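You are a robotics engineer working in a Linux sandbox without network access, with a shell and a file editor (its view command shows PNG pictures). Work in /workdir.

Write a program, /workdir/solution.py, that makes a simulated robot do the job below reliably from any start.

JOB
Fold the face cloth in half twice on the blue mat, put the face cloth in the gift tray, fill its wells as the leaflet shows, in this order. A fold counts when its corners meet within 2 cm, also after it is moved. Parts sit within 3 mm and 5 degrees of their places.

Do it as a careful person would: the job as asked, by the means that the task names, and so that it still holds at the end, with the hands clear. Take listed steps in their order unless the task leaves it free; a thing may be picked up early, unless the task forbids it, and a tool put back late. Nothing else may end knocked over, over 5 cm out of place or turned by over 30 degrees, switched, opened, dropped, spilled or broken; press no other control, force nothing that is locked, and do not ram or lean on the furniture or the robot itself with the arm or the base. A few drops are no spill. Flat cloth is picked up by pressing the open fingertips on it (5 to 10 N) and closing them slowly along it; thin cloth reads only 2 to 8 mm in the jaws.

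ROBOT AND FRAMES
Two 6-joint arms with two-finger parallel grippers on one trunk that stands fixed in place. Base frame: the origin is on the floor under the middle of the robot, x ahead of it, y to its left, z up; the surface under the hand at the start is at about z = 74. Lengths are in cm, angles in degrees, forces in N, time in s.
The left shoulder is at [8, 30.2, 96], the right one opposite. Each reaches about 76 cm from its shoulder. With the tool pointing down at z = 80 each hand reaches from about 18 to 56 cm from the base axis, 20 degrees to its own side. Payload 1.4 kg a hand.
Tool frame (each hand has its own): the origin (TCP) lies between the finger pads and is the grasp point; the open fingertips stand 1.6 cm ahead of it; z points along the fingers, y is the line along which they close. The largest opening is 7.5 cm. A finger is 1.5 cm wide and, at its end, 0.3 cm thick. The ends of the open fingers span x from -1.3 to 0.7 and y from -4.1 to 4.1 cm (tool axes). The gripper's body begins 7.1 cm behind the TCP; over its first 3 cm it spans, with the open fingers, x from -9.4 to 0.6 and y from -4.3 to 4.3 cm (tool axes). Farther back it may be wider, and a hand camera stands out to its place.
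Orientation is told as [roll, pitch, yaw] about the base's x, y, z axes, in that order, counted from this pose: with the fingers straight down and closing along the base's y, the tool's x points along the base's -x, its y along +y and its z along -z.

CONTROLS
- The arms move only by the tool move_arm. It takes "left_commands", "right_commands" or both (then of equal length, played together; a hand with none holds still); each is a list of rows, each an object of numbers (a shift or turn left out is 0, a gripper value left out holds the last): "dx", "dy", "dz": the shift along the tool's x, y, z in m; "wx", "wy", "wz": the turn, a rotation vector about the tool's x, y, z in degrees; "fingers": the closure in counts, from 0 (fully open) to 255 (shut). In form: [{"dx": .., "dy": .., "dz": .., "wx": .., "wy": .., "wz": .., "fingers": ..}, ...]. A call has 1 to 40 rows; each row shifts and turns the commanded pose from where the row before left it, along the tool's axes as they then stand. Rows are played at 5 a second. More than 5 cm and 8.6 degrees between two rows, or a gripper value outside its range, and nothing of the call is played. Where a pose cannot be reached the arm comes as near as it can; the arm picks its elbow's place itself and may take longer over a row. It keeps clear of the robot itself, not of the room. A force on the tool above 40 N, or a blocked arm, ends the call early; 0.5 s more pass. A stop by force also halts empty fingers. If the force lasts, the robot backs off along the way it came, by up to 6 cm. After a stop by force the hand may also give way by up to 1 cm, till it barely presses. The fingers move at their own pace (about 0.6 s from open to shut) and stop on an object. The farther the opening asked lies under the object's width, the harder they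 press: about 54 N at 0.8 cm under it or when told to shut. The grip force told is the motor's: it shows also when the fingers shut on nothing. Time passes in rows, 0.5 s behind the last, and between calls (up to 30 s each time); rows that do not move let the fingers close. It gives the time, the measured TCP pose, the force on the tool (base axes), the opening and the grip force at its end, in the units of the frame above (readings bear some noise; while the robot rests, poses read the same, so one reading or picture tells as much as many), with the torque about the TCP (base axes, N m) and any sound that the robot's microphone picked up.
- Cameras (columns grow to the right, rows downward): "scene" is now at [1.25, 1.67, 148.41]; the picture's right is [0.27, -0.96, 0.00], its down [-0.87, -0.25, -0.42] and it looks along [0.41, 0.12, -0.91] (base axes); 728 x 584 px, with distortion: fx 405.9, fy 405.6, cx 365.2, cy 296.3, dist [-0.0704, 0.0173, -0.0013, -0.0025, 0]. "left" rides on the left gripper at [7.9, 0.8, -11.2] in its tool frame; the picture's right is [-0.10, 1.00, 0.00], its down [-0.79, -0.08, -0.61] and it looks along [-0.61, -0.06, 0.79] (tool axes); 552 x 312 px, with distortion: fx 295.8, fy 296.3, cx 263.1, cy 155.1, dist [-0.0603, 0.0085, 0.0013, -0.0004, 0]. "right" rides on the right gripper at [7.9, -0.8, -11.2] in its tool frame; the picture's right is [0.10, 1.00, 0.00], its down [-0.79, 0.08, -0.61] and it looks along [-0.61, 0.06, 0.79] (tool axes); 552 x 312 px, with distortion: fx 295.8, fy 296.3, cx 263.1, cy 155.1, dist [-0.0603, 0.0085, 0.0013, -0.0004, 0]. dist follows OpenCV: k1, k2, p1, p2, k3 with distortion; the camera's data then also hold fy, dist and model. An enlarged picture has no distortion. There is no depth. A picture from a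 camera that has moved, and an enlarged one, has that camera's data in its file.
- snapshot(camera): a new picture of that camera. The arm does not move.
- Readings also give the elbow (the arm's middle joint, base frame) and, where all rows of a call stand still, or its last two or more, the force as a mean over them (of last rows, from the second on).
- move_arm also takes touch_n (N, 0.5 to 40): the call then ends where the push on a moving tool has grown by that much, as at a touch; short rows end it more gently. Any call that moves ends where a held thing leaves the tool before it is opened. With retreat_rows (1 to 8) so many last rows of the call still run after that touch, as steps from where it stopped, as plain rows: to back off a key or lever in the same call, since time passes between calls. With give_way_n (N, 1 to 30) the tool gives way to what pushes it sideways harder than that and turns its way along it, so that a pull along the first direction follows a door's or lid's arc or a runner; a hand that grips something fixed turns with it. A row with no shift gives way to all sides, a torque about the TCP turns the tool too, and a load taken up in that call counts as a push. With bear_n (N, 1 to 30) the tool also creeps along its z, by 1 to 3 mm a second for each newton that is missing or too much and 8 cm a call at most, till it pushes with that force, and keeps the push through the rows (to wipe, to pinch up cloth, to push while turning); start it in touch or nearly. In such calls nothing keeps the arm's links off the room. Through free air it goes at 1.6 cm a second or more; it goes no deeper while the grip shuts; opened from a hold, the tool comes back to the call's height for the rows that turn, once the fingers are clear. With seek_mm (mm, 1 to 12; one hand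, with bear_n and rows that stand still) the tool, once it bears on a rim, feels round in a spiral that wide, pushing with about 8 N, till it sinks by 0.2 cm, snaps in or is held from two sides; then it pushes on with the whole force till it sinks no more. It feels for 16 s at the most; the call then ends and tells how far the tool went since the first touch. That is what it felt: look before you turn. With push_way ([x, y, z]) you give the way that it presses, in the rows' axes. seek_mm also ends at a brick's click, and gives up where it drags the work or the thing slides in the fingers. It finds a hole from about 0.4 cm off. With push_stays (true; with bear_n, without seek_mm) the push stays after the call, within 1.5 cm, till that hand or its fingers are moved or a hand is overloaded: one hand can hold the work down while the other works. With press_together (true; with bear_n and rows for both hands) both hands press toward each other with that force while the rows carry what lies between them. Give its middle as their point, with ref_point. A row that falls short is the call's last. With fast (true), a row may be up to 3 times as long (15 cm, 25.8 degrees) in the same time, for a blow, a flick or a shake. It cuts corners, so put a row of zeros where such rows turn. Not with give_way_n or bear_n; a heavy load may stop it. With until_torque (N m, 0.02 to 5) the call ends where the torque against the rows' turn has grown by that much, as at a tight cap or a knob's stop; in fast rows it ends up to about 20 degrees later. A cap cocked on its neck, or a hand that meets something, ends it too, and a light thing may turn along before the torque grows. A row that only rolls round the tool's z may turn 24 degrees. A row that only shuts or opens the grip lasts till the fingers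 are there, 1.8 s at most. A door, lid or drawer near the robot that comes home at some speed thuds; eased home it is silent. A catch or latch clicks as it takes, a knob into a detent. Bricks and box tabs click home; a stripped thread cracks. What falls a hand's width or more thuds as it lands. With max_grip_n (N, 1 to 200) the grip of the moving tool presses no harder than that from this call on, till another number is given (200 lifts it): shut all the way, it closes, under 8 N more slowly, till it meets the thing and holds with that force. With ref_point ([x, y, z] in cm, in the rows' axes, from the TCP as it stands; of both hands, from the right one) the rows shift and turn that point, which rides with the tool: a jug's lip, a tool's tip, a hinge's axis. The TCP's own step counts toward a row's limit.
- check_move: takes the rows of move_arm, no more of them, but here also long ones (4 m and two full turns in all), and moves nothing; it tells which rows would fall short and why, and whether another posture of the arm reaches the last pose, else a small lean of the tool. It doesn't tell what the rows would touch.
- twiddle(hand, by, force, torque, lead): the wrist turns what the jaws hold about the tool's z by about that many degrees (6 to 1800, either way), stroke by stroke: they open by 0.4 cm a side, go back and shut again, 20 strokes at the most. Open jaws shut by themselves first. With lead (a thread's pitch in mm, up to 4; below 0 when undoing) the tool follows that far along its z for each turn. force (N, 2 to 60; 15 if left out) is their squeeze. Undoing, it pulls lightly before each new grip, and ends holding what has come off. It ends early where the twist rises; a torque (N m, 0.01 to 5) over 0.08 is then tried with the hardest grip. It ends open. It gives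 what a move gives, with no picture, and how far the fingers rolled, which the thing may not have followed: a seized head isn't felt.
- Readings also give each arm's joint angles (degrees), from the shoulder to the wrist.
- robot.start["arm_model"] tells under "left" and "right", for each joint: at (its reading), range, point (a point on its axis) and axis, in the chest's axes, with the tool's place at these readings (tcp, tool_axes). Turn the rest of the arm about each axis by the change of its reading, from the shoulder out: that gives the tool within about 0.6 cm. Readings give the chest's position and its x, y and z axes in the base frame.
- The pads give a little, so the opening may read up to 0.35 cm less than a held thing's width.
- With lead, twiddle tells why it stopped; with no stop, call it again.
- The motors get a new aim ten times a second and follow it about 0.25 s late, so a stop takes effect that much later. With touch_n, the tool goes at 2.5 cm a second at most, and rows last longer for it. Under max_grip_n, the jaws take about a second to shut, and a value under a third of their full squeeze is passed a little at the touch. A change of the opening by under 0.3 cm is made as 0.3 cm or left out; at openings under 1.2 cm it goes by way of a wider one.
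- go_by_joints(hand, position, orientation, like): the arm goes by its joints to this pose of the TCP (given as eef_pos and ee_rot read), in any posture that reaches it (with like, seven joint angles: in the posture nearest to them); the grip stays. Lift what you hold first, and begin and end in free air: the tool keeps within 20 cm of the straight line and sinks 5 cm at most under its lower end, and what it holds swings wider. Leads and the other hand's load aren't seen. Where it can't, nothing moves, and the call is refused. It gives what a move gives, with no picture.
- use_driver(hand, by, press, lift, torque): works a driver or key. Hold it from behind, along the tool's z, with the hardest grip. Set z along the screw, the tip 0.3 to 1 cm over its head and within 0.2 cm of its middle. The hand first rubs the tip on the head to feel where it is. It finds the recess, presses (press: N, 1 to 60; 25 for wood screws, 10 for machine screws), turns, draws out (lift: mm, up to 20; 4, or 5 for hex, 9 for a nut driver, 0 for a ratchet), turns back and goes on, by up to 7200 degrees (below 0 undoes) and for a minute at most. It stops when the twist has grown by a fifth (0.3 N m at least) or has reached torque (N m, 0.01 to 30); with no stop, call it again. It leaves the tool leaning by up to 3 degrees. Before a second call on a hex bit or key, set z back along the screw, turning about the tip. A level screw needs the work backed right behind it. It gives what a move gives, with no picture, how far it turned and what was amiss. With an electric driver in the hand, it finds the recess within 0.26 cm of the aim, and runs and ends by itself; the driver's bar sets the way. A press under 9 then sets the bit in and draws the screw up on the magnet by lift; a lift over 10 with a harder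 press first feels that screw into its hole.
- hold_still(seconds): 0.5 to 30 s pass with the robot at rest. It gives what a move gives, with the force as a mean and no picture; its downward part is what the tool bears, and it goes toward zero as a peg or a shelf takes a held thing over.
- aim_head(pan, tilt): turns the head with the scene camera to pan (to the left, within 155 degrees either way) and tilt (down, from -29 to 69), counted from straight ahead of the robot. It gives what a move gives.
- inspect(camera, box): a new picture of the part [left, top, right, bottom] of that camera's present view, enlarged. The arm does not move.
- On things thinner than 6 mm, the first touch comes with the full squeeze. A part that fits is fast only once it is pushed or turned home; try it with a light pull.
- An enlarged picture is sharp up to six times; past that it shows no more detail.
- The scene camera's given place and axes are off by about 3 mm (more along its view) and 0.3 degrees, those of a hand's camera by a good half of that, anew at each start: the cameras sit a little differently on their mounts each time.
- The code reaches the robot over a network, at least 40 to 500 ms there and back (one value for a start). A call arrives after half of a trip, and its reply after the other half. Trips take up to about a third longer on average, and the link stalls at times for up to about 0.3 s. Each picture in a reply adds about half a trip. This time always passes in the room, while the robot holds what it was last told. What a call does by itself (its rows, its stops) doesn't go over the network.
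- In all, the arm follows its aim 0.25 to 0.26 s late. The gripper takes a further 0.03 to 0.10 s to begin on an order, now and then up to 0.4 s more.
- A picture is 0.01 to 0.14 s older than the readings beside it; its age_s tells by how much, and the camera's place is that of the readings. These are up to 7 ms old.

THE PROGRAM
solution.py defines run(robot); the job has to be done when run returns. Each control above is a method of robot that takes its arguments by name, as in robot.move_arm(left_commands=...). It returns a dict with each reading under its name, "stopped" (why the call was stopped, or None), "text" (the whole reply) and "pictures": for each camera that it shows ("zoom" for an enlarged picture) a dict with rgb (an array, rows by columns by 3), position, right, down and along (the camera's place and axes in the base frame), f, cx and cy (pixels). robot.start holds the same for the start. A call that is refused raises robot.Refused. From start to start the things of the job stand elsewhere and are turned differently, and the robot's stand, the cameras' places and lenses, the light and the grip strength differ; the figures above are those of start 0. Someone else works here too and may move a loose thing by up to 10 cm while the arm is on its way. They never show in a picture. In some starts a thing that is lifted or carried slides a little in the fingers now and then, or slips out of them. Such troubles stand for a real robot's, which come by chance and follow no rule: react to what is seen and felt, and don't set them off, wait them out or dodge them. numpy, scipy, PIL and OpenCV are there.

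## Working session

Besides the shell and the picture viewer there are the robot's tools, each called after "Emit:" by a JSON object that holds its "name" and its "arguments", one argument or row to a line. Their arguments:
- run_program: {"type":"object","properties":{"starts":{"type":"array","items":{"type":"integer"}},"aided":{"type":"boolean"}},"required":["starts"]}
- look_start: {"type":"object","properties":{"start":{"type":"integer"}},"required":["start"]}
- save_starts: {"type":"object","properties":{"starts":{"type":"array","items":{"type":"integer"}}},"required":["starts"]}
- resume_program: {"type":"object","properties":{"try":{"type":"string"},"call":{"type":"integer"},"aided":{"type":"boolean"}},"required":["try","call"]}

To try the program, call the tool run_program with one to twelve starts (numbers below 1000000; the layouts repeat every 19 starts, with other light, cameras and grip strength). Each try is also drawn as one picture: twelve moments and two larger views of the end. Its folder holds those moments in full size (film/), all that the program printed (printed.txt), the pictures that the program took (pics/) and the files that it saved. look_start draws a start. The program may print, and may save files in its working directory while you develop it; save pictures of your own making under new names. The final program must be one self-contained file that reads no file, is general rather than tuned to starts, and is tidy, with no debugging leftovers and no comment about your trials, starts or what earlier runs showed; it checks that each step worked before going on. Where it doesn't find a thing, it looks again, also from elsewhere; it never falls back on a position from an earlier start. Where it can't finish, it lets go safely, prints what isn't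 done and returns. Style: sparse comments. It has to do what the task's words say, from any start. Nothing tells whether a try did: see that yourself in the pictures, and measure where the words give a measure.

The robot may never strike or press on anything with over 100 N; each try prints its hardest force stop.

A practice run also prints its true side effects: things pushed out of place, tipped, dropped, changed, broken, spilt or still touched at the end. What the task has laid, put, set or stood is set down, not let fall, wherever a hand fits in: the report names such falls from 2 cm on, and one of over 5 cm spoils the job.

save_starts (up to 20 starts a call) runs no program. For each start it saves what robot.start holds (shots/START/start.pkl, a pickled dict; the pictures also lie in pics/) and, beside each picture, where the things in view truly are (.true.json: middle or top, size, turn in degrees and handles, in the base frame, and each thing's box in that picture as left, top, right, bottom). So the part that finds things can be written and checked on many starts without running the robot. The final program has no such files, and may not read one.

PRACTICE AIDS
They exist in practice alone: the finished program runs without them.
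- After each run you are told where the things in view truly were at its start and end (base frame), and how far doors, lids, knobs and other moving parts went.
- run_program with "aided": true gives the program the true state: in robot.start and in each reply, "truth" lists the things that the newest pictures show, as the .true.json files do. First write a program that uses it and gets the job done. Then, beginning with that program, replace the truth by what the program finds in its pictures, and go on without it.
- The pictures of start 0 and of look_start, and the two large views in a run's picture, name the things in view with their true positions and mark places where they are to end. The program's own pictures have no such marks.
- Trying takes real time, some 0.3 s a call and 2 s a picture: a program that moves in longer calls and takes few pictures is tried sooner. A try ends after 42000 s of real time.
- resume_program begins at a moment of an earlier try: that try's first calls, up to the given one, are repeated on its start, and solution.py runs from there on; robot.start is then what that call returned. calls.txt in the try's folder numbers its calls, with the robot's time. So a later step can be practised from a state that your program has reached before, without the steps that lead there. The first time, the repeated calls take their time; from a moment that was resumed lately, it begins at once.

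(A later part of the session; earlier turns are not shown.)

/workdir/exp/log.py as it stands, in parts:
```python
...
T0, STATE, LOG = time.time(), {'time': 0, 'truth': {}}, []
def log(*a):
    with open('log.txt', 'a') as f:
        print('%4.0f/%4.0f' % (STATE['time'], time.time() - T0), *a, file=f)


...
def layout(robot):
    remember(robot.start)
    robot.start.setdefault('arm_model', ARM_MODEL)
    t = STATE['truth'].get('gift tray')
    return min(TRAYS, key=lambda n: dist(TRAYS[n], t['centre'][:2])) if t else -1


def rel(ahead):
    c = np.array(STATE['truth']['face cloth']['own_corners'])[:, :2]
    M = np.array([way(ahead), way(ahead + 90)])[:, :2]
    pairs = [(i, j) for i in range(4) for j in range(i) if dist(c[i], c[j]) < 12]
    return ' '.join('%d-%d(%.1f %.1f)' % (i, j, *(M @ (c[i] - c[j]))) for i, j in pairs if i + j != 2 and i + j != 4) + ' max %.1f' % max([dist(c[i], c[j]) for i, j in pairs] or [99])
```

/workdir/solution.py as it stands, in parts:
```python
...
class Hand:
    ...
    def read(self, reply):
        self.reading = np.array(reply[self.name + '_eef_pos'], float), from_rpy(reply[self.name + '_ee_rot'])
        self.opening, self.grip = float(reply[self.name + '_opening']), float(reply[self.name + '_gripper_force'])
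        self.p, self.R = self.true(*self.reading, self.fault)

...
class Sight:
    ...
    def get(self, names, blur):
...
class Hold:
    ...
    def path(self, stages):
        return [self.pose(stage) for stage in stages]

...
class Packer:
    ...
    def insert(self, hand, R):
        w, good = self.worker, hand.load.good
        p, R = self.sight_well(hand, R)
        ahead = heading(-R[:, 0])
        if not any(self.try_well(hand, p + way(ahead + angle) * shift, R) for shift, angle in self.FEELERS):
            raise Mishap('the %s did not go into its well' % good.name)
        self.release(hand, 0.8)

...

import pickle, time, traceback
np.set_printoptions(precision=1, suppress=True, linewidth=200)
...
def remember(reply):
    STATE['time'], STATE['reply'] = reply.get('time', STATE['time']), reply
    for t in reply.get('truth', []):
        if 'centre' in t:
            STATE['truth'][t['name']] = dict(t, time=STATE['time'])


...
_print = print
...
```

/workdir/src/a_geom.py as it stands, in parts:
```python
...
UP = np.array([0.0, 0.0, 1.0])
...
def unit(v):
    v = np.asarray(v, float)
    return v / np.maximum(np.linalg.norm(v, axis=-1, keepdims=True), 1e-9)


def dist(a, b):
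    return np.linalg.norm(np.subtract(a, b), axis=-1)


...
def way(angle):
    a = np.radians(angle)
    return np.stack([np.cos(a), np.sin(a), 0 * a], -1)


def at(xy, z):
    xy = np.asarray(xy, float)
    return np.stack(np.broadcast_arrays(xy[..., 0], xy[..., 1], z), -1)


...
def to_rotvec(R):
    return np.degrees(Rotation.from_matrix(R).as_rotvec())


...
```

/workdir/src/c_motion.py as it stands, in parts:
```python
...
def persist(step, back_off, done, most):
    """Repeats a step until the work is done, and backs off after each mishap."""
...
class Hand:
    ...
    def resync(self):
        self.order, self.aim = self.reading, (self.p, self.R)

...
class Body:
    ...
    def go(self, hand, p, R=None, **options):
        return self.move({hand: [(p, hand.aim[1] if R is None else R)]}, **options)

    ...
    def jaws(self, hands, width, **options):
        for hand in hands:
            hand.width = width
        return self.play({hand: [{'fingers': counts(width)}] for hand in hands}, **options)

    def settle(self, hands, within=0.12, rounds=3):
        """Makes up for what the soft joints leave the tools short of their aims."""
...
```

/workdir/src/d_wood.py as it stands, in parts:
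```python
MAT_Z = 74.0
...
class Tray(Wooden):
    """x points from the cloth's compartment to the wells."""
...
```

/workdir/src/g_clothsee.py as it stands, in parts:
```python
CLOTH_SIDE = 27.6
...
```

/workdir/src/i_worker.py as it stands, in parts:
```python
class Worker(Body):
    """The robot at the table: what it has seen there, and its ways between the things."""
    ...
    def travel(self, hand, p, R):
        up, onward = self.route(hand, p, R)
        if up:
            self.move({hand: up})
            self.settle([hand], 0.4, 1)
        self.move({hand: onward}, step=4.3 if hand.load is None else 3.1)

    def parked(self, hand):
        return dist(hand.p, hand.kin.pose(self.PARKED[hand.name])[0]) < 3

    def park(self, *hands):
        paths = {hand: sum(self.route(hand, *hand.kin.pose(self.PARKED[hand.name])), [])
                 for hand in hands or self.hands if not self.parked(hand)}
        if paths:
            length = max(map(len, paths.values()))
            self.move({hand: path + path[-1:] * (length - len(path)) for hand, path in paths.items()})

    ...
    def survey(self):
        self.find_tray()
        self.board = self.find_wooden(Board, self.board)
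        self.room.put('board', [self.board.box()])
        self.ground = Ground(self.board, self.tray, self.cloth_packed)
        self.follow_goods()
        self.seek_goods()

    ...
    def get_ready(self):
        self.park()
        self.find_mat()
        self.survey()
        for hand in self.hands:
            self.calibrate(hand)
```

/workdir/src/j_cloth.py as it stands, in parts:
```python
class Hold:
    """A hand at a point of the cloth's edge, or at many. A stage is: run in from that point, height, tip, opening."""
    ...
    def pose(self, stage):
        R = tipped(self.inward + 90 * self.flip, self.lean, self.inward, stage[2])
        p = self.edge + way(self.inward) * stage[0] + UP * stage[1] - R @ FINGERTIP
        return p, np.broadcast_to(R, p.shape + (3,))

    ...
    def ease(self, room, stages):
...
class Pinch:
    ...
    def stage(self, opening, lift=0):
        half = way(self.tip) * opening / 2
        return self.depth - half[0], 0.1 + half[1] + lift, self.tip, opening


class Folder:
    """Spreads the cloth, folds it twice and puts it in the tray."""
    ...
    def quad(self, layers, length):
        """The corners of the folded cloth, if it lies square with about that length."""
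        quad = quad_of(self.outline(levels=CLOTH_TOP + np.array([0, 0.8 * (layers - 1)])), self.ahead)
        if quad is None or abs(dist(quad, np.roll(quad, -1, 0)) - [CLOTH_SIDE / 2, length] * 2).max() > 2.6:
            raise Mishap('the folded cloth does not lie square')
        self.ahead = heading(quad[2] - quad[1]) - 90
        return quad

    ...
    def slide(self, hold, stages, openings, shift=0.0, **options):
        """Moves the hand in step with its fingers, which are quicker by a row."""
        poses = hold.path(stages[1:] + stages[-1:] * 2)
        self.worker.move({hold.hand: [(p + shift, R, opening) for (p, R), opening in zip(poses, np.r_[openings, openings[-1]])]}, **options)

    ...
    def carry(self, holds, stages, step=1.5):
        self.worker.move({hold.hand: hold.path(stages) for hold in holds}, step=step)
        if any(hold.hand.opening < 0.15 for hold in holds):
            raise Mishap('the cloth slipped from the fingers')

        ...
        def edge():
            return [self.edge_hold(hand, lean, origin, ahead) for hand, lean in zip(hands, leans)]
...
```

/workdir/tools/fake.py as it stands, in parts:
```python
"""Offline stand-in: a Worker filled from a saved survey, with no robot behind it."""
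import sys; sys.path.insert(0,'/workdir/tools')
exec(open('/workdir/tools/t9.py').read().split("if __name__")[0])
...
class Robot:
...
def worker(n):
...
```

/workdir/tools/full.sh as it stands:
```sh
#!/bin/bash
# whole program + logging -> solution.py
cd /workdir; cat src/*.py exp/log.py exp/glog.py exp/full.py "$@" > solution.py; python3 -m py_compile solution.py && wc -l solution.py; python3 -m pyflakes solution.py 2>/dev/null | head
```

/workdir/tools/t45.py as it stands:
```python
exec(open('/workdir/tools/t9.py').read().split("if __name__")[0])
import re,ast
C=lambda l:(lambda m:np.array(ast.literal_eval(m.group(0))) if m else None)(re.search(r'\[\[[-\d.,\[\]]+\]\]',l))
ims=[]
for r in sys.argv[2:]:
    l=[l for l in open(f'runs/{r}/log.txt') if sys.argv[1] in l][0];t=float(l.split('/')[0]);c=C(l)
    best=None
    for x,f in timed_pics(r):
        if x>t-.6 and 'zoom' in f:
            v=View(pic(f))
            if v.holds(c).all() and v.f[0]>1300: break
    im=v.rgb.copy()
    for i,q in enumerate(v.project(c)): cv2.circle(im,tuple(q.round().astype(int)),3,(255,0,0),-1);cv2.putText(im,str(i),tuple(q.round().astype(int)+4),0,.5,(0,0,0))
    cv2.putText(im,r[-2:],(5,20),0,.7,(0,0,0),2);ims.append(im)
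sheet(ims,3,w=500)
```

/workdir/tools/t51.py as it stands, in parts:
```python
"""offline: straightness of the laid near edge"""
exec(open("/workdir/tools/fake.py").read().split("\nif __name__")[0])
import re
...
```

```bash
cd /workdir; python3 tools/t45.py '== fold_twice' 029_start88 029_start89 029_start90 029_start91 029_start97 029_start99; cp pics/a.png pics/b.png; python3 tools/t45.py '== fold_once' 029_start88 029_start89 029_start90 029_start91 029_start97 029_start99; for n in 88 89 90 91 97 99; do grep '== fold\|== to_tray' data/r029_$n/log.txt | sed 's/.*== //; s/\[\[.*\]\]//' ; done
```

```text
fold_once  o0.52 t75.7 1 2-1(1.9 -1.5) 3-0(-0.9 -1.4) max 2.5
fold_twice  o0.28 t78.5 1 1-0(-1.4 -1.4) 2-1(1.8 -1.5) 3-0(-1.5 -2.2) 3-2(-1.9 0.8) max 3.0
to_tray  o0.25 t78.4 1 1-0(-0.2 0.2) 2-1(0.5 -2.5) 3-0(-0.7 -1.1) 3-2(-1.0 1.3) max 2.6
fold_once  o0.52 t75.7 1 2-1(0.8 -1.3) 3-0(-1.8 -1.6) max 2.4
fold_twice  o0.26 t79.2 1 1-0(-2.2 -0.9) 2-1(0.4 -0.7) 3-0(-2.2 -2.3) 3-2(-0.3 -0.7) max 3.1
to_tray  o0.27 t78.8 1 1-0(-2.0 -0.7) 2-1(0.3 -0.6) 3-0(-2.8 -1.6) 3-2(-1.1 -0.3) max 3.2
fold_once  o0.51 t75.8 1 2-1(0.5 -1.1) 3-0(-1.0 -1.4) max 1.7
fold_twice  o0.27 t77.3 1 1-0(-0.9 0.2) 2-1(0.4 -1.1) 3-0(-1.0 -1.1) 3-2(-0.5 -0.2) max 1.5
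to_tray  o0.25 t78.1 1 1-0(1.0 0.2) 2-1(-1.4 -0.6) 3-0(-1.2 -0.5) 3-2(-0.8 -0.1) max 2.3
fold_once  o0.52 t75.8 1 2-1(0.7 -1.3) 3-0(-0.7 -1.4) max 1.6
fold_twice  o0.28 t76.8 1 1-0(0.1 -0.0) 2-1(0.4 -1.2) 3-0(-0.5 -1.0) 3-2(-1.0 0.2) max 1.3
to_tray  o0.27 t77.9 1 1-0(1.1 -0.8) 2-1(0.0 -1.1) 3-0(-0.2 -1.1) 3-2(-1.3 0.7) max 2.2
fold_once  o0.52 t75.9 1 2-1(0.7 -1.6) 3-0(-0.7 -1.2) max 1.7
fold_twice  o0.28 t77.2 1 1-0(-0.3 0.2) 2-1(0.4 -1.3) 3-0(-0.9 -0.9) 3-2(-1.0 0.2) max 1.4
to_tray  o0.26 t77.8 1 1-0(1.7 0.3) 2-1(-0.4 -0.9) 3-0(-0.3 -0.6) 3-2(-1.6 -0.0) max 2.2
fold_once  o0.52 t76.0 1 2-1(0.5 -1.0) 3-0(-1.2 -1.5) max 1.9
fold_twice  o0.28 t77.1 1 1-0(0.3 -1.6) 2-1(0.1 -0.9) 3-0(-0.5 -1.0) 3-2(-0.9 1.5) max 2.5
to_tray  o0.27 t77.7 1 1-0(0.9 -2.3) 2-1(0.0 -0.7) 3-0(-0.4 -1.2) 3-2(-1.2 1.9) max 3.2
```

View /workdir/pics/b.png

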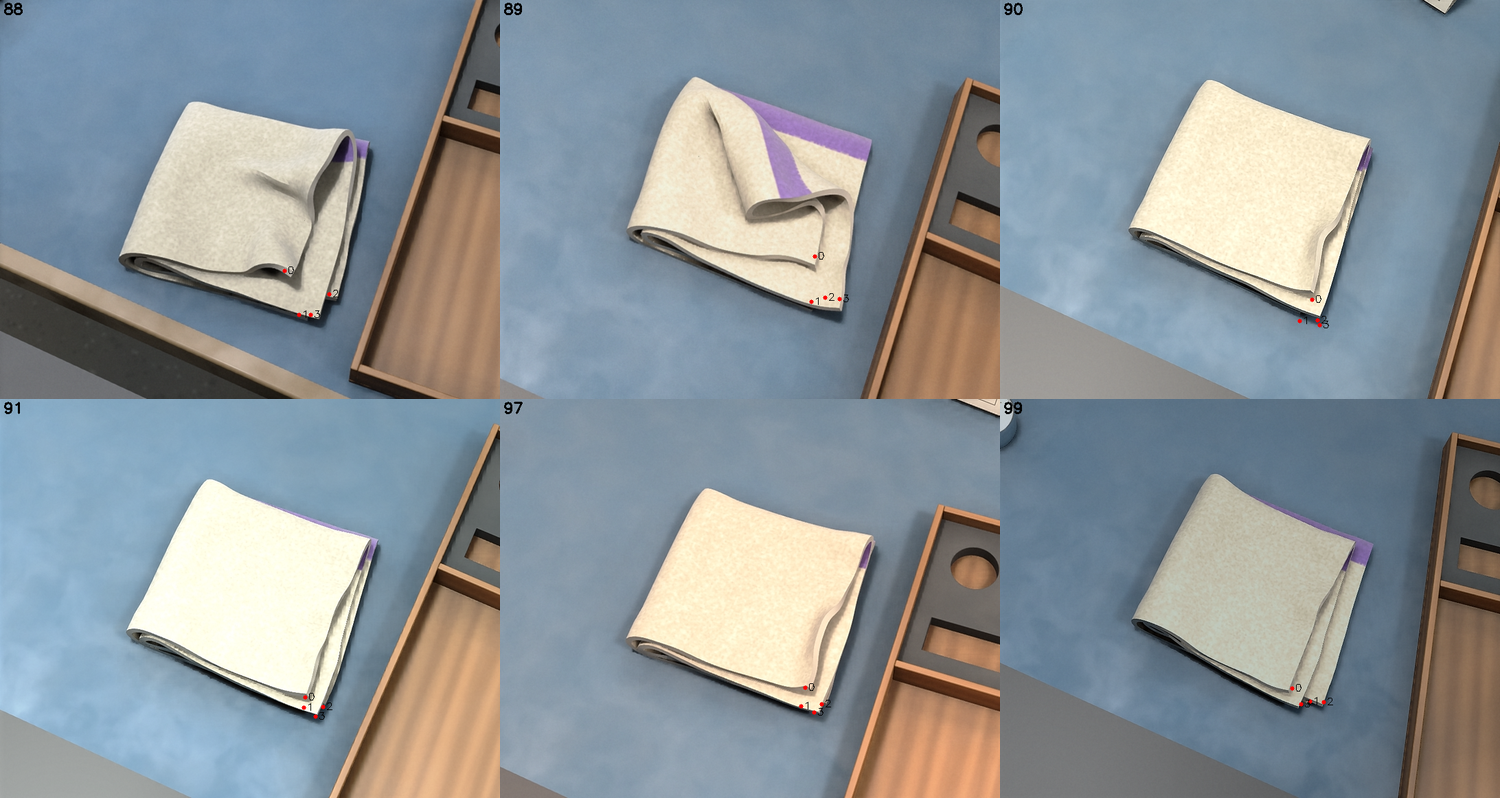

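View /workdir/pics/a.png

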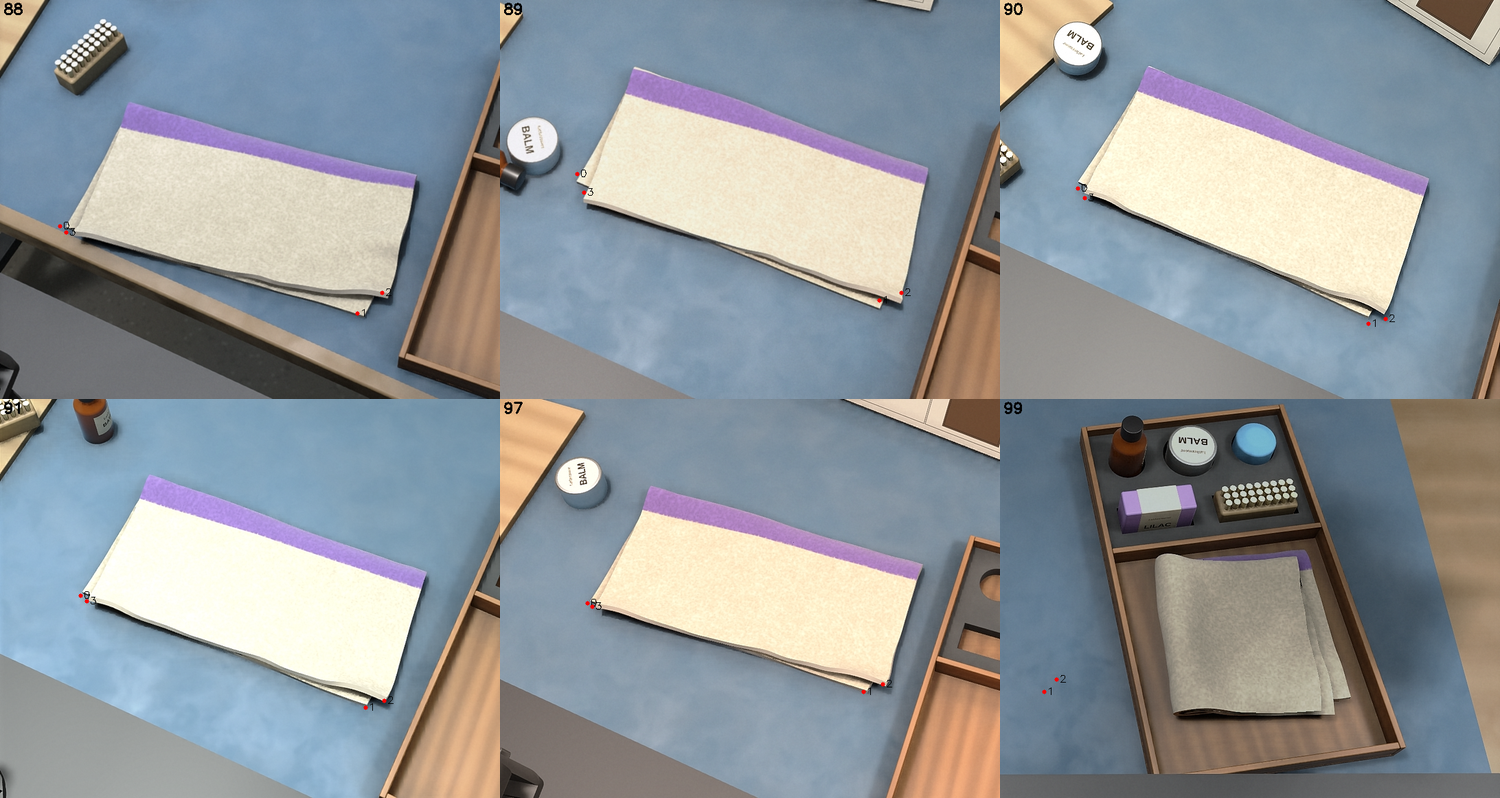

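```bash
cd /workdir; sed 's#/ *[0-9]* # #' data/r029_97/log.txt | awk '/== fold_once/{s=1} /== to_tray/{print; s=0} s' | grep -v 'wood\|tray_moved\|unmoved' | sed 's/ o0\.[0-9]* t/ t/' | cut -c1-200; sed -n 1,200p src/g_clothsee.py
```

```text
 223 == fold_once [[28.8,43.2,74.3],[31.1,16.1,74.4],[31.9,14.6,75.8],[28.2,41.9,75.6]] t75.9 1 2-1(0.7 -1.6) 3-0(-0.7 -1.2) max 1.7
 223 > quad
 223 < quad [[31.5 14.4] [44.6 16.3] [42.5 43.7] [28.7 42.3]]
 229    1r  l[-0.9 62.2 99.4] e[-1  0  4] Fz-2 o4.75 [[28.8,43.2,74.3],[31.1,16.1,74.4],[31.9,14.6,75.8],[28.2,41.9,75.6]] t75.9
 233    16r  l[32.9 41.6 79.9] e[2 2 0] Fz2 o4.75 [[28.8,43.2,74.3],[31.1,16.1,74.4],[31.9,14.6,75.8],[28.2,41.9,75.6]] t75.9
 233     sighted left 0.65 [32.8 42.8 74. ] -86 lean 0
 233 > pinch
 236    1r  l[32.9 42.1 77.2] e[2 1 0] Fz1 o4.75 [[28.8,43.2,74.3],[31.1,16.1,74.4],[31.9,14.6,75.8],[28.2,41.9,75.6]] t75.9
 236    1r  l[32.6 42.  77.1] e[-1  0 -1] Fz1 o4.75 [[28.8,43.2,74.3],[31.1,16.1,74.4],[31.9,14.6,75.8],[28.2,41.9,75.6]] t75.9
 237    1r  l[32.6 42.1 77.1] e[-1  0 -1] Fz-2 o4.75 [[28.8,43.2,74.3],[31.1,16.1,74.4],[31.9,14.6,75.8],[28.2,41.9,75.6]] t75.9
 239    7r bear_n  l[32.8 42.2 76.6] e[0 0 0] Fz1 o4.75 [[28.8,43.2,74.3],[31.1,16.1,74.4],[31.9,14.6,75.8],[28.2,41.9,75.6]] t75.9
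 241    7r bear_n  l[32.7 42.1 75.6] e[0 0 0] Fz11 o4.75 [[28.8,43.2,74.3],[31.1,16.1,74.4],[31.9,14.6,75.8],[28.3,41.9,75.6]] t75.9
 249    10r max_grip_n bear_n  l[32.8 40.2 75.7] e[0 0 0] Fz11 o0.76 [[29.7,42.4,75.1],[31.1,16.1,74.4],[31.8,14.8,75.7],[28.9,41.2,77.1]] t77.1
 250    1r  l[32.8 39.9 76.7] e[ 0 -3 -5] Fz-2 o0.67 [[29.6,42.1,75.7],[31.1,16.1,74.4],[31.8,14.8,75.7],[28.7,40.7,78.0]] t78.0
 250 < pinch [ 0.   0.1 -0.3]
 254    20r  l[35.1 18.4 79.5] e[ 3 -3  0] Fz0 o0.67 [[32.0,20.7,79.3],[31.1,16.1,74.4],[31.7,14.8,75.6],[31.0,17.2,80.3]] t80.7
 254     sighted left none [35.2 14.9 74. ] -86 lean 0
 256    1r  l[35.1 18.4 79.5] e[ 3 -3  0] Fz-1 o0.67 [[32.0,20.7,79.3],[31.1,16.1,74.4],[31.7,14.8,75.6],[31.0,17.2,80.3]] t80.7
 256    1r  l[34.9 18.5 79.4] e[ 0 -1  0] Fz0 o0.67 [[31.7,20.8,79.3],[31.1,16.1,74.4],[31.7,14.8,75.6],[30.8,17.4,80.3]] t80.6
 257    1r  l[34.9 18.2 78.5] e[0 0 1] Fz1 o0.67 [[31.7,20.6,78.4],[31.1,16.1,74.4],[31.7,14.8,75.5],[30.9,16.9,79.3]] t79.7
 258    1r  l[34.9 18.1 78.5] e[ 0 -2  1] Fz-0 o4.26 [[31.5,17.2,78.6],[31.1,16.1,74.4],[31.7,14.8,75.5],[30.8,15.6,77.8]] t78.6
 261    12r  l[35.4 11.4 84. ] e[ 0 -1 -1] Fz-2 o4.26 [[31.4,15.9,77.0],[31.1,16.1,74.3],[31.6,14.8,74.8],[30.6,14.9,75.5]] t77.2
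 266    22r  l[-0.7 62.2 99.3] e[ 2 -1  3] Fz-0 o4.26 [[31.4,15.9,77.0],[31.1,16.1,74.3],[31.6,14.8,74.8],[30.6,14.9,75.5]] t77.2
 266 == fold_twice [[31.4,15.9,77.0],[31.1,16.1,74.3],[31.6,14.8,74.8],[30.6,14.9,75.5]] t77.2 1 1-0(-0.3 0.2) 2-1(0.4 -1.3) 3-0(-0.9 -0.9) 3-2(-1.0 0.2) max 1.4
 266 > quad
 266 < quad [[31.1 14.4] [43.8 16.2] [42.6 29.4] [30.3 28.5]]
 271    1r  l[-0.7 62.1 99.4] e[ 2 -2  4] Fz-1 o6.97 [[31.4,15.9,77.0],[31.1,16.1,74.3],[31.6,14.8,74.8],[30.6,14.9,75.5]] t77.2
 276    20r  l[32.4 18.5 80.4] e[-7 -1  1] Fz2 o6.97 [[31.4,15.9,77.0],[31.1,16.1,74.3],[31.6,14.8,74.8],[30.6,14.9,75.5]] t77.2
 276     sighted left 0.61 [30.8 18.6 74. ] 3 lean 0
 276 > pinch
 278    1r  l[31.9 18.4 77.7] e[-6 -2  1] Fz2 o6.97 [[31.4,15.9,77.0],[31.1,16.1,74.3],[31.6,14.8,74.8],[30.6,14.9,75.5]] t77.2
 279    1r  l[32.4 18.6 77.5] e[-1  0  0] Fz2 o6.97 [[31.4,15.9,77.0],[31.1,16.1,74.3],[31.6,14.8,74.8],[30.6,14.9,75.5]] t77.2
 281    7r bear_n  l[32.5 18.6 76.7] e[0 0 0] Fz2 o6.97 [[31.4,15.9,77.0],[31.1,16.1,74.3],[31.6,14.8,74.8],[30.6,14.9,75.5]] t77.1
 283    7r bear_n  l[32.5 18.5 76. ] e[0 0 0] Fz4 o6.97 [[31.6,16.0,77.2],[31.2,16.1,74.4],[31.7,14.7,74.8],[30.8,14.9,75.6]] t77.2
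 286    10r max_grip_n bear_n  l[36.  18.2 76.3] e[0 0 0] Fz9 o1.05 [[36.9,16.6,79.7],[35.2,16.3,75.8],[36.1,14.8,76.4],[34.3,15.3,77.2]] t79.7
 287    1r  l[35.5 18.6 77.3] e[-5  4 -5] Fz-2 o1.05 [[36.3,16.8,80.6],[34.6,16.8,76.7],[35.5,15.3,77.3],[33.7,15.7,78.1]] t80.6
 287 < pinch [-0.  -0.1 -0.3]
 290    12r  l[41.5 19.4 90. ] e[ -6   3 -10] Fz-2 o1.03 [[41.3,17.2,93.1],[40.6,17.6,89.0],[41.2,16.0,89.6],[39.5,16.5,90.0]] t93.1
 290    1r  l[41.9 19.1 90.9] e[-2  1 -1] Fz-2 o1.03 [[41.6,17.1,94.1],[41.0,17.4,90.0],[41.6,15.8,90.6],[39.8,16.4,91.0]] t94.1
 297    29r  l[20.3  3.6 91. ] e[4 2 0] Fz-0 o0.90 [[20.9,5.6,94.1],[21.0,5.7,89.6],[21.0,6.8,90.1],[21.9,6.8,90.2]] t94.1
 301    11r  l[26.2  4.  80.7] e[3 1 2] Fz0 o0.90 [[26.8,6.0,83.8],[26.9,6.1,79.3],[26.9,7.2,79.8],[27.8,7.3,79.9]] t83.8
 304    4r  l[27.8  4.3 78.2] e[0 1 1] Fz-0 o0.88 [[27.0,6.3,81.3],[28.9,6.5,76.9],[28.6,7.7,77.7],[29.3,7.7,78.2]] t81.3
 305    1r  l[27.9  4.2 77.7] e[1 1 3] Fz6 o0.88 [[27.1,6.2,80.9],[29.0,6.4,76.5],[28.6,7.6,77.4],[29.5,7.6,77.8]] t80.9
 307    8r  l[30.9  4.5 77.6] e[4 1 3] Fz2 o6.57 [[32.0,7.9,77.5],[30.8,7.2,75.0],[31.0,8.1,75.7],[32.6,8.4,75.8]] t77.8
 309    4r  l[31.   4.5 83.2] e[ 4  0 -1] Fz-2 o6.57 [[32.5,7.8,77.0],[30.8,7.3,74.8],[31.1,8.2,75.1],[32.7,8.4,75.0]] t77.8
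 317    36r  l[-0.6 62.5 99.1] e[3 2 1] Fz-3 o6.57 [[32.5,7.8,77.0],[30.8,7.3,74.8],[31.1,8.2,75.1],[32.7,8.4,75.0]] t77.8
 317 == to_tray [[32.5,7.8,77.0],[30.8,7.3,74.8],[31.1,8.2,75.1],[32.7,8.4,75.0]] t77.8 1 1-0(1.7 0.3) 2-1(-0.4 -0.9) 3-0(-0.3 -0.6) 3-2(-1.6 -0.0) max 2.2


CLOTH_SIDE = 27.6
CLOTH_TOP = MAT_Z + 0.6


def cloth_and_mat(view, mat):
    """For each pixel, how likely it shows cloth, and the mat; in deep shade the two differ by hue alone."""
    shares = colour_shares(view, mat)
    rgb = cv2.GaussianBlur(view.rgb, (0, 0), 1.2) + 4.0
    warmth = np.log(rgb[..., 0] / rgb[..., 1] * mat[1] / mat[0])
    shade = rgb[..., 1] < 0.75 * exposed_like(view, mat)[1]
    cloth = shares['cream'] + shares['purple'] + shares['white'] + 0.5 * shares['wood']
    return np.maximum(cloth, shade & (warmth > 0.16)), np.maximum(shares['mat'], shade & (warmth < 0.07))


def cloth_mask(view, mat, area, on_wood):
    """The largest patch of cloth within that area of the picture."""
    cloth = sum(map(colour_shares(view, mat).get, ('cream', 'purple', 'white'))) if on_wood else cloth_and_mat(view, mat)[0]
    mask = ndi.binary_opening((cloth > 0.4) & (area > 0)).astype(np.uint8)
    slit = cv2.getStructuringElement(cv2.MORPH_ELLIPSE, (1 + 2 * int(0.7 * view.f[0] / (view.pos[2] - MAT_Z)),) * 2)
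    patches, count = ndi.label(cv2.morphologyEx(mask, cv2.MORPH_CLOSE, slit))
    if not count:
        return np.zeros_like(area)
    best = 1 + ndi.sum(cloth, patches, np.arange(1, count + 1)).argmax()
    return ndi.binary_fill_holes(patches == best).astype(np.uint8)


def outline_of(view, mask, levels=(CLOTH_TOP,), gap=0.2):
    """The outline, anticlockwise and evenly spaced, of a slab that fills the mask on each of these levels."""
    rows, cols = np.nonzero(mask[::4, ::4])
    if len(rows) < 20:
        return np.zeros((0, 2))
    seen = view.on_level(4 * np.c_[cols, rows], levels[0])[:, :2]
    cell, low = 0.08, seen.min(0) - 2
    x, y = np.meshgrid(*(np.arange(a, min(b, a + 60), cell) for a, b in zip(low, seen.max(0) + 2)))
    plan = np.min([sample(mask * 255, view.project(at(np.dstack([x, y]), z))) for z in levels], 0)
    contours = cv2.findContours((plan > 127).astype(np.uint8), cv2.RETR_EXTERNAL, cv2.CHAIN_APPROX_NONE)[0]
    if not contours or max(map(len, contours)) < 60:
        return np.zeros((0, 2))
    points = ndi.gaussian_filter1d(low + cell * max(contours, key=len)[:, 0], 1, axis=0, mode='wrap')
    if cv2.contourArea(points.astype(np.float32), True) < 0:
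        points = points[::-1]
    run = np.r_[0, np.cumsum(np.linalg.norm(np.diff(points, axis=0), axis=1))]
    return np.stack([np.interp(np.arange(0, run[-1], gap), run, c) for c in points.T], -1)


def edge_offsets(view, cloth, mat, ends, out, z, span=3.0):
    """How far out from the line between these ends the cloth meets the mat, at each end; None where too little shows."""
    runs, steps = np.linspace(0.03, 0.97, 48), np.arange(-span, span, 0.05)
    px = view.project(at(ends[0] + runs[:, None, None] * (ends[1] - ends[0]) + steps[:, None] * out[:2], z))
    inside, outside = (ndi.uniform_filter1d(sample(share.astype(np.float32), px), 12, axis=1) for share in (cloth, mat))
    score = np.minimum(inside[:, :-16], outside[:, 16:]) + 0.2 * (inside[:, :-16] - inside[:, 16:] - abs(inside[:, 8:-8] - 0.5))
    seen = score.max(1) > 0.65
    runs, offsets = runs[seen], steps[8:-8][score.argmax(1)][seen]
    if len(runs) < 12 or np.ptp(runs) < 0.4:
        return None
    return least_squares(lambda x: x[0] + (x[1] - x[0]) * runs - offsets, [np.median(offsets)] * 2, loss='cauchy', f_scale=0.15).x


def fit_line(points):
    """A point on the best line, its direction (as the points run), and the points' scatter."""
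    mean = points.mean(0)
    _, s, vt = np.linalg.svd(points - mean, full_matrices=False)
    return mean, vt[0] * np.sign(vt[0] @ (points[-1] - points[0])), s[1] / np.sqrt(len(points))


def crossing(one, other):
    return one[0] + one[1] * np.linalg.lstsq(np.c_[one[1], -other[1]], other[0] - one[0], rcond=None)[0][0]


class Corner:
    """A corner of an outline: its place, the headings of its two sides, and how far it is from a crisp right angle."""

    def __init__(self, outline, i, reach=17):
        ring = np.roll(outline, -i, 0)
        ahead, behind = fit_line(ring[2:reach]), fit_line(ring[-2:-reach:-1])
        self.p, self.run = crossing(ahead, behind), 0.2 * i
        self.ahead, self.behind = heading(ahead[1]), heading(behind[1])
        self.angle = (self.behind - self.ahead) % 360
        self.blunt = np.linalg.norm(ring[np.arange(-4, 5)] - self.p, axis=1).min()
        self.flaw = abs(self.angle - 88) / 30 + self.blunt / 0.3 + (ahead[2] + behind[2]) / 0.15


def corners_of(outline):
    if len(outline) < 60:
        return []
    before, after = outline - np.roll(outline, 8, 0), np.roll(outline, -8, 0) - outline
    bend = np.degrees(np.arctan2(before[:, 0] * after[:, 1] - before[:, 1] * after[:, 0], (before * after).sum(1)))
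    peaks = np.nonzero((bend > 45) & (bend == ndi.maximum_filter1d(bend, 13, mode='wrap')))[0]
    return sorted((Corner(outline, i) for i in peaks), key=lambda c: c.flaw)


def corner_pairs(outline):
    """The right and the left corner of each edge that faces away from the robot, the crispest first."""
    corners = [corner for corner in corners_of(outline) if corner.flaw < 2.2]
    pairs = [(a, b) for a, b in product(corners, corners)
             if a.flaw + b.flaw < 3.3 and 23 < (b.run - a.run) % (0.2 * len(outline)) < 33 and a.p[1] < b.p[1]]
    return sorted(pairs, key=lambda pair: pair[0].flaw + pair[1].flaw)[:3]


def quad_of(outline, ahead):
    """The near right, far right, far left and near left corners of a nearly square-cornered outline, or None."""
    if len(outline) < 100:
        return None
    ahead += wrap(cv2.minAreaRect(outline.astype(np.float32))[2] - ahead, 90)
    sides = []
    for out in ahead + np.array([-90, 0, 90, 180]):
        depth, across = outline @ way(out)[:2], outline @ way(out + 90)[:2]
        middle = abs(across - (across.max() + across.min()) / 2) < 0.38 * np.ptp(across)
        side = middle & (depth > (depth.max() + depth.min()) / 2)
        if side.sum() < 10:
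            return None
        sides.append(fit_line(outline[side]))
    if max(side[2] for side in sides) > 0.8:
        return None
    return np.array([crossing(sides[k - 1], sides[k]) for k in range(4)])
```

```bash
cd /workdir; cat > exp/e13.py <<'EOF'

Folder.SKEW = 0.95


def corners_now(f):
    return np.array(STATE['truth']['face cloth']['own_corners'], float)


def frame_off(w):
    return at(w.tray.pose[:2] - np.array(STATE['truth']['gift tray']['centre'][:2]), 0)


def nudge(f, point, shift, height, floor=MAT_Z, tag=''):
    w = f.worker
    run = np.linalg.norm(shift[:2])
    holds = [Hold(hand, 1, lean, point, yaw, floor) for hand in w.hands for lean in (0, 15, 30) for yaw in f.ahead + 90 * np.arange(4)]
    hold = max(holds, key=lambda h: min(h.ease(f.room, [(0, height, 0, 0), (0, height + 4, 0, 0)])[0], 1.2) - abs(h.lean) / 60
               - np.linalg.norm(to_rotvec(h.hand.R.T @ h.pose((0, 0, 0))[1])) / 400 + 0.5 * (not w.parked(h.hand)))
    hand = hold.hand
    for other in w.hands:
        if other is not hand and not w.parked(other):
            w.park(other)
    p, R = hold.pose((0, height, 0, 0))
    before = corners_now(f)
    if hand.width:
        w.jaws([hand], 0)
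    if dist(hand.p, p) > 18 or np.linalg.norm(to_rotvec(hand.R.T @ R)) > 30:
        w.travel(hand, p + UP * 4.5, R)
    else:
        w.go(hand, p + UP * 4.5, R)
    w.settle([hand], 0.2, 1)
    w.go(hand, p, R, step=1.5)
    w.settle([hand], 0.15, 1)
    down, start, fz = corners_now(f), hand.p.copy(), STATE['reply'][hand.name + '_force'][2]
    w.go(hand, p + shift, step=0.5)
    w.settle([hand], 0.15, 1)
    dragged, moved = corners_now(f), hand.p - start
    hand.resync()
    w.go(hand, hand.p + UP * 4.5, step=1.5)
    M = np.array([way(f.ahead), way(f.ahead + 90)])[:, :2]
    show = lambda d: ' '.join('%d(%4.1f %4.1f)' % (i, *(M @ d[i, :2])) for i in (1, 2, 3, 0))
    log('NUDGE', tag, 'h%.1f F%.0f' % (start[2] - 1.6 - floor, fz), 'v(%4.1f %4.1f)' % tuple(M @ moved[:2]), show(corners_now(f) - before), '| held', show(dragged - down), '|', rel(f.ahead))


def _run(robot):
    w = Worker(robot)
    f = Folder(w)
    n = layout(robot)
    k = {0: 0, 1: 1, 3: 2, 6: 0, 7: 1, 8: 2}.get(n, 1)
    w.get_ready()
    persist(f.step, f.back_off, lambda: f.done == 1, 3)
    w.survey()
    f.quad(2, CLOTH_SIDE)
    A, L, off = way(f.ahead), way(f.ahead + 90), frame_off(w)
    goal = {-1: A * (0.6 * f.side) - L * f.side * 1.1, 1: A * (-0.6 * f.side) - L * f.side * 1.1}
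    for i in range(4):
        c = corners_now(f)
        errs = {-1: goal[-1] - at(c[2] - c[1], 0), 1: goal[1] - at(c[3] - c[0], 0)}
        end = max(errs, key=lambda e: np.linalg.norm(errs[e]))
        if np.linalg.norm(errs[end]) < 0.25:
            break
        nudge(f, c[2 if end < 0 else 3] + off + 3 * A - end * 3 * L, errs[end] + 0.15 * unit(errs[end]), (0.3, 0.5, 0.7)[k], tag='one%+d' % end)
    w.park()
    persist(f.step, f.back_off, lambda: f.done == 2, 3)
    w.survey()
    q = f.quad(4, CLOTH_SIDE / 2)
    A, O, height = way(f.ahead), -f.side * way(f.ahead + 90), (0.9, 1.4, 1.9)[k]
    base = at(q[0 if f.side > 0 else 3], MAT_Z)
    P = {'near': base + 3.5 * A - 4 * O, 'far': base + 10 * A - 4 * O, 'mid': base + 6.5 * A - 7 * O}
    for name, v in (('near', O), ('near', -O), ('near', A), ('near', -A), ('far', O), ('far', -O), ('mid', -O), ('mid', O), ('mid', -A), ('mid', A)):
        nudge(f, P[name] - 0.5 * v, 1.2 * v, height, tag=name)
    w.park()
    persist(f.step, f.back_off, lambda: f.done == 3, 3)
    A, O = way(f.ahead), -f.side * way(f.ahead + 90)
    for i in range(3):
        c = corners_now(f)
        top, low = (0, 1) if f.side > 0 else (1, 0)
        err = at(c[low] - c[top], 0) + 0.6 * A
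        if np.linalg.norm(err) > 0.3:
            nudge(f, c[top] + off + 3.5 * A - 3.5 * O, err + 0.15 * unit(err), height, MAT_Z + Tray.FLOOR, 'tray')
    w.park()


def unpinch(self, hold):
    w, openings = self.worker, np.linspace(1.2, 6.6, 7)
    self.ahead = hold.inward
    self.carry([hold], self.STACK_DROP[:2])
    w.settle([hold.hand], 0.2, 1)
    self.carry([hold], [self.UNPINCH.stage(1.2, 1.1)])
    self.slide(hold, [self.UNPINCH.stage(a, 1.1) for a in openings], openings)
    log('OPENED', rel(self.ahead))
    hold.hand.resync()
    w.go(hold.hand, hold.hand.p + way(hold.inward) * 1.0, step=0.5)
    log('DRAGGED', rel(self.ahead))
    self.carry([hold.moved(hold.edge + way(hold.inward), hold.inward, hold.edge[2])], self.STACK_DROP[-1:])
    w.park(hold.hand)


Folder.unpinch = unpinch
_to_tray = Folder.to_tray


def to_tray(self):
    log('BEFORE', rel(self.ahead))
    _to_tray(self)


Folder.to_tray = to_tray
EOF
cat src/a_geom.py | sed -n 1,75p; tools/full.sh exp/e13.py
```

```text
import copy
from contextlib import suppress
from itertools import product

import cv2
import numpy as np
from scipy import ndimage as ndi
from scipy.optimize import least_squares
from scipy.spatial.transform import Rotation

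UP = np.array([0.0, 0.0, 1.0])
DOWN_POSE = np.diag([-1.0, 1.0, -1.0])


def unit(v):
    v = np.asarray(v, float)
    return v / np.maximum(np.linalg.norm(v, axis=-1, keepdims=True), 1e-9)


def dist(a, b):
    return np.linalg.norm(np.subtract(a, b), axis=-1)


def dot(a, b):
    return (a * b).sum(-1)


def wrap(angle, period=360.0):
    return (angle + period / 2) % period - period / 2


def heading(v):
    return np.degrees(np.arctan2(v[..., 1], v[..., 0]))


def way(angle):
    a = np.radians(angle)
    return np.stack([np.cos(a), np.sin(a), 0 * a], -1)


def at(xy, z):
    xy = np.asarray(xy, float)
    return np.stack(np.broadcast_arrays(xy[..., 0], xy[..., 1], z), -1)


def grid(*ranges):
    """All combinations of these values, one a row."""
    return np.stack(np.meshgrid(*ranges, indexing='ij'), -1).reshape(-1, len(ranges)).astype(float)


def apply(R, v):
    return (R @ np.asarray(v, float)[..., None])[..., 0]


def turn(axis, angle):
    return from_rotvec(unit(axis) * np.asarray(angle, float)[..., None])


def from_rotvec(v):
    v = np.radians(v)
    if v.ndim == 1:
        return cv2.Rodrigues(v)[0]
    return Rotation.from_rotvec(v.reshape(-1, 3)).as_matrix().reshape(v.shape + (3,))


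def tilt_of(R):
    return np.degrees(np.arccos(np.clip(R[..., 2, 2], -1, 1)))


def to_rotvec(R):
    return np.degrees(Rotation.from_matrix(R).as_rotvec())


def from_rpy(rpy):
    return Rotation.from_euler('xyz', rpy, degrees=True).as_matrix() @ DOWN_POSE
2514 solution.py
```

```bash
cd /workdir; cat > tools/dry.py <<'EOF'
"""dry run of solution.py's experiment functions on the fake robot: dry.py 'code using w, f'"""
import sys,os; sys.path.insert(0,'/workdir/tools')
exec(open('/workdir/tools/fake.py').read())
w=worker(int(sys.argv[2]) if len(sys.argv)>2 else 0)
os.makedirs('/tmp/dry',exist_ok=True); os.chdir('/tmp/dry'); open('log.txt','w')
_mv=Robot.move_arm
def mv(s,**k):
    o=_mv(s,**k); o.update(left_force=[0,0,0],right_force=[0,0,0],text='',time=0); return o
Robot.move_arm=mv
src=open('/workdir/solution.py').read()
exec(src[src.index('import pickle, time, traceback'):])
remember(dict(truth=w.d['truth'])); f=Folder(w)
exec(sys.argv[1]); _print(open('log.txt').read()[-1500:])
EOF
python3 tools/dry.py 'nudge(f, np.array([33,20,74.]), way(0)*1.2, 1.4, tag="x"); nudge(f, np.array([36,22,74.]), way(90)*1.2, 1.4, tag="x")' | cut -c1-200 | tail -8
```

```text
Traceback (most recent call last):
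  File "/workdir/tools/dry.py", line 11, in <module>
    exec(src[src.index('import pickle, time, traceback'):])
    ~~~~^^^^^^^^^^^^^^^^^^^^^^^^^^^^^^^^^^^^^^^^^^^^^^^^^^^
  File "<string>", line 206, in <module>
NameError: name 'run' is not defined
```

```bash
cd /workdir; sed -i "s#^src=open#load('z_run'); src=open#" tools/dry.py; python3 tools/dry.py 'nudge(f, np.array([33,20,74.]), way(0)*1.2, 1.4, tag="x"); nudge(f, np.array([36,22,74.]), way(90)*1.2, 1.4, tag="x")' 2>&1 | cut -c1-200 | tail -8
```

```text
   0/   0    3r  l[34.2 19.9 81.5] e[0 0 0] Fz0 o0.40 
   0/   0 NUDGE x h1.4 F0 v( 1.2  0.0) 1( 0.0  0.0) 2( 0.0  0.0) 3( 0.0  0.0) 0( 0.0  0.0) | held 1( 0.0  0.0) 2( 0.0  0.0) 3( 0.0  0.0) 0( 0.0  0.0) | 1-0(-6.8 -7.2) 3-0(7.5 -0.4) max 9.9
   0/   0    1r  l[36.  21.9 81.5] e[0 0 0] Fz0 o0.40 
   0/   0    3r  l[36.  21.9 77. ] e[0 0 0] Fz0 o0.40 
   0/   0    3r  l[36.  23.1 77. ] e[0 0 0] Fz0 o0.40 
   0/   0    3r  l[36.  23.1 81.5] e[0 0 0] Fz0 o0.40 
   0/   0 NUDGE x h1.4 F0 v( 0.0  1.2) 1( 0.0  0.0) 2( 0.0  0.0) 3( 0.0  0.0) 0( 0.0  0.0) | held 1( 0.0  0.0) 2( 0.0  0.0) 3( 0.0  0.0) 0( 0.0  0.0) | 1-0(-6.8 -7.2) 3-0(7.5 -0.4) max 9.9
```

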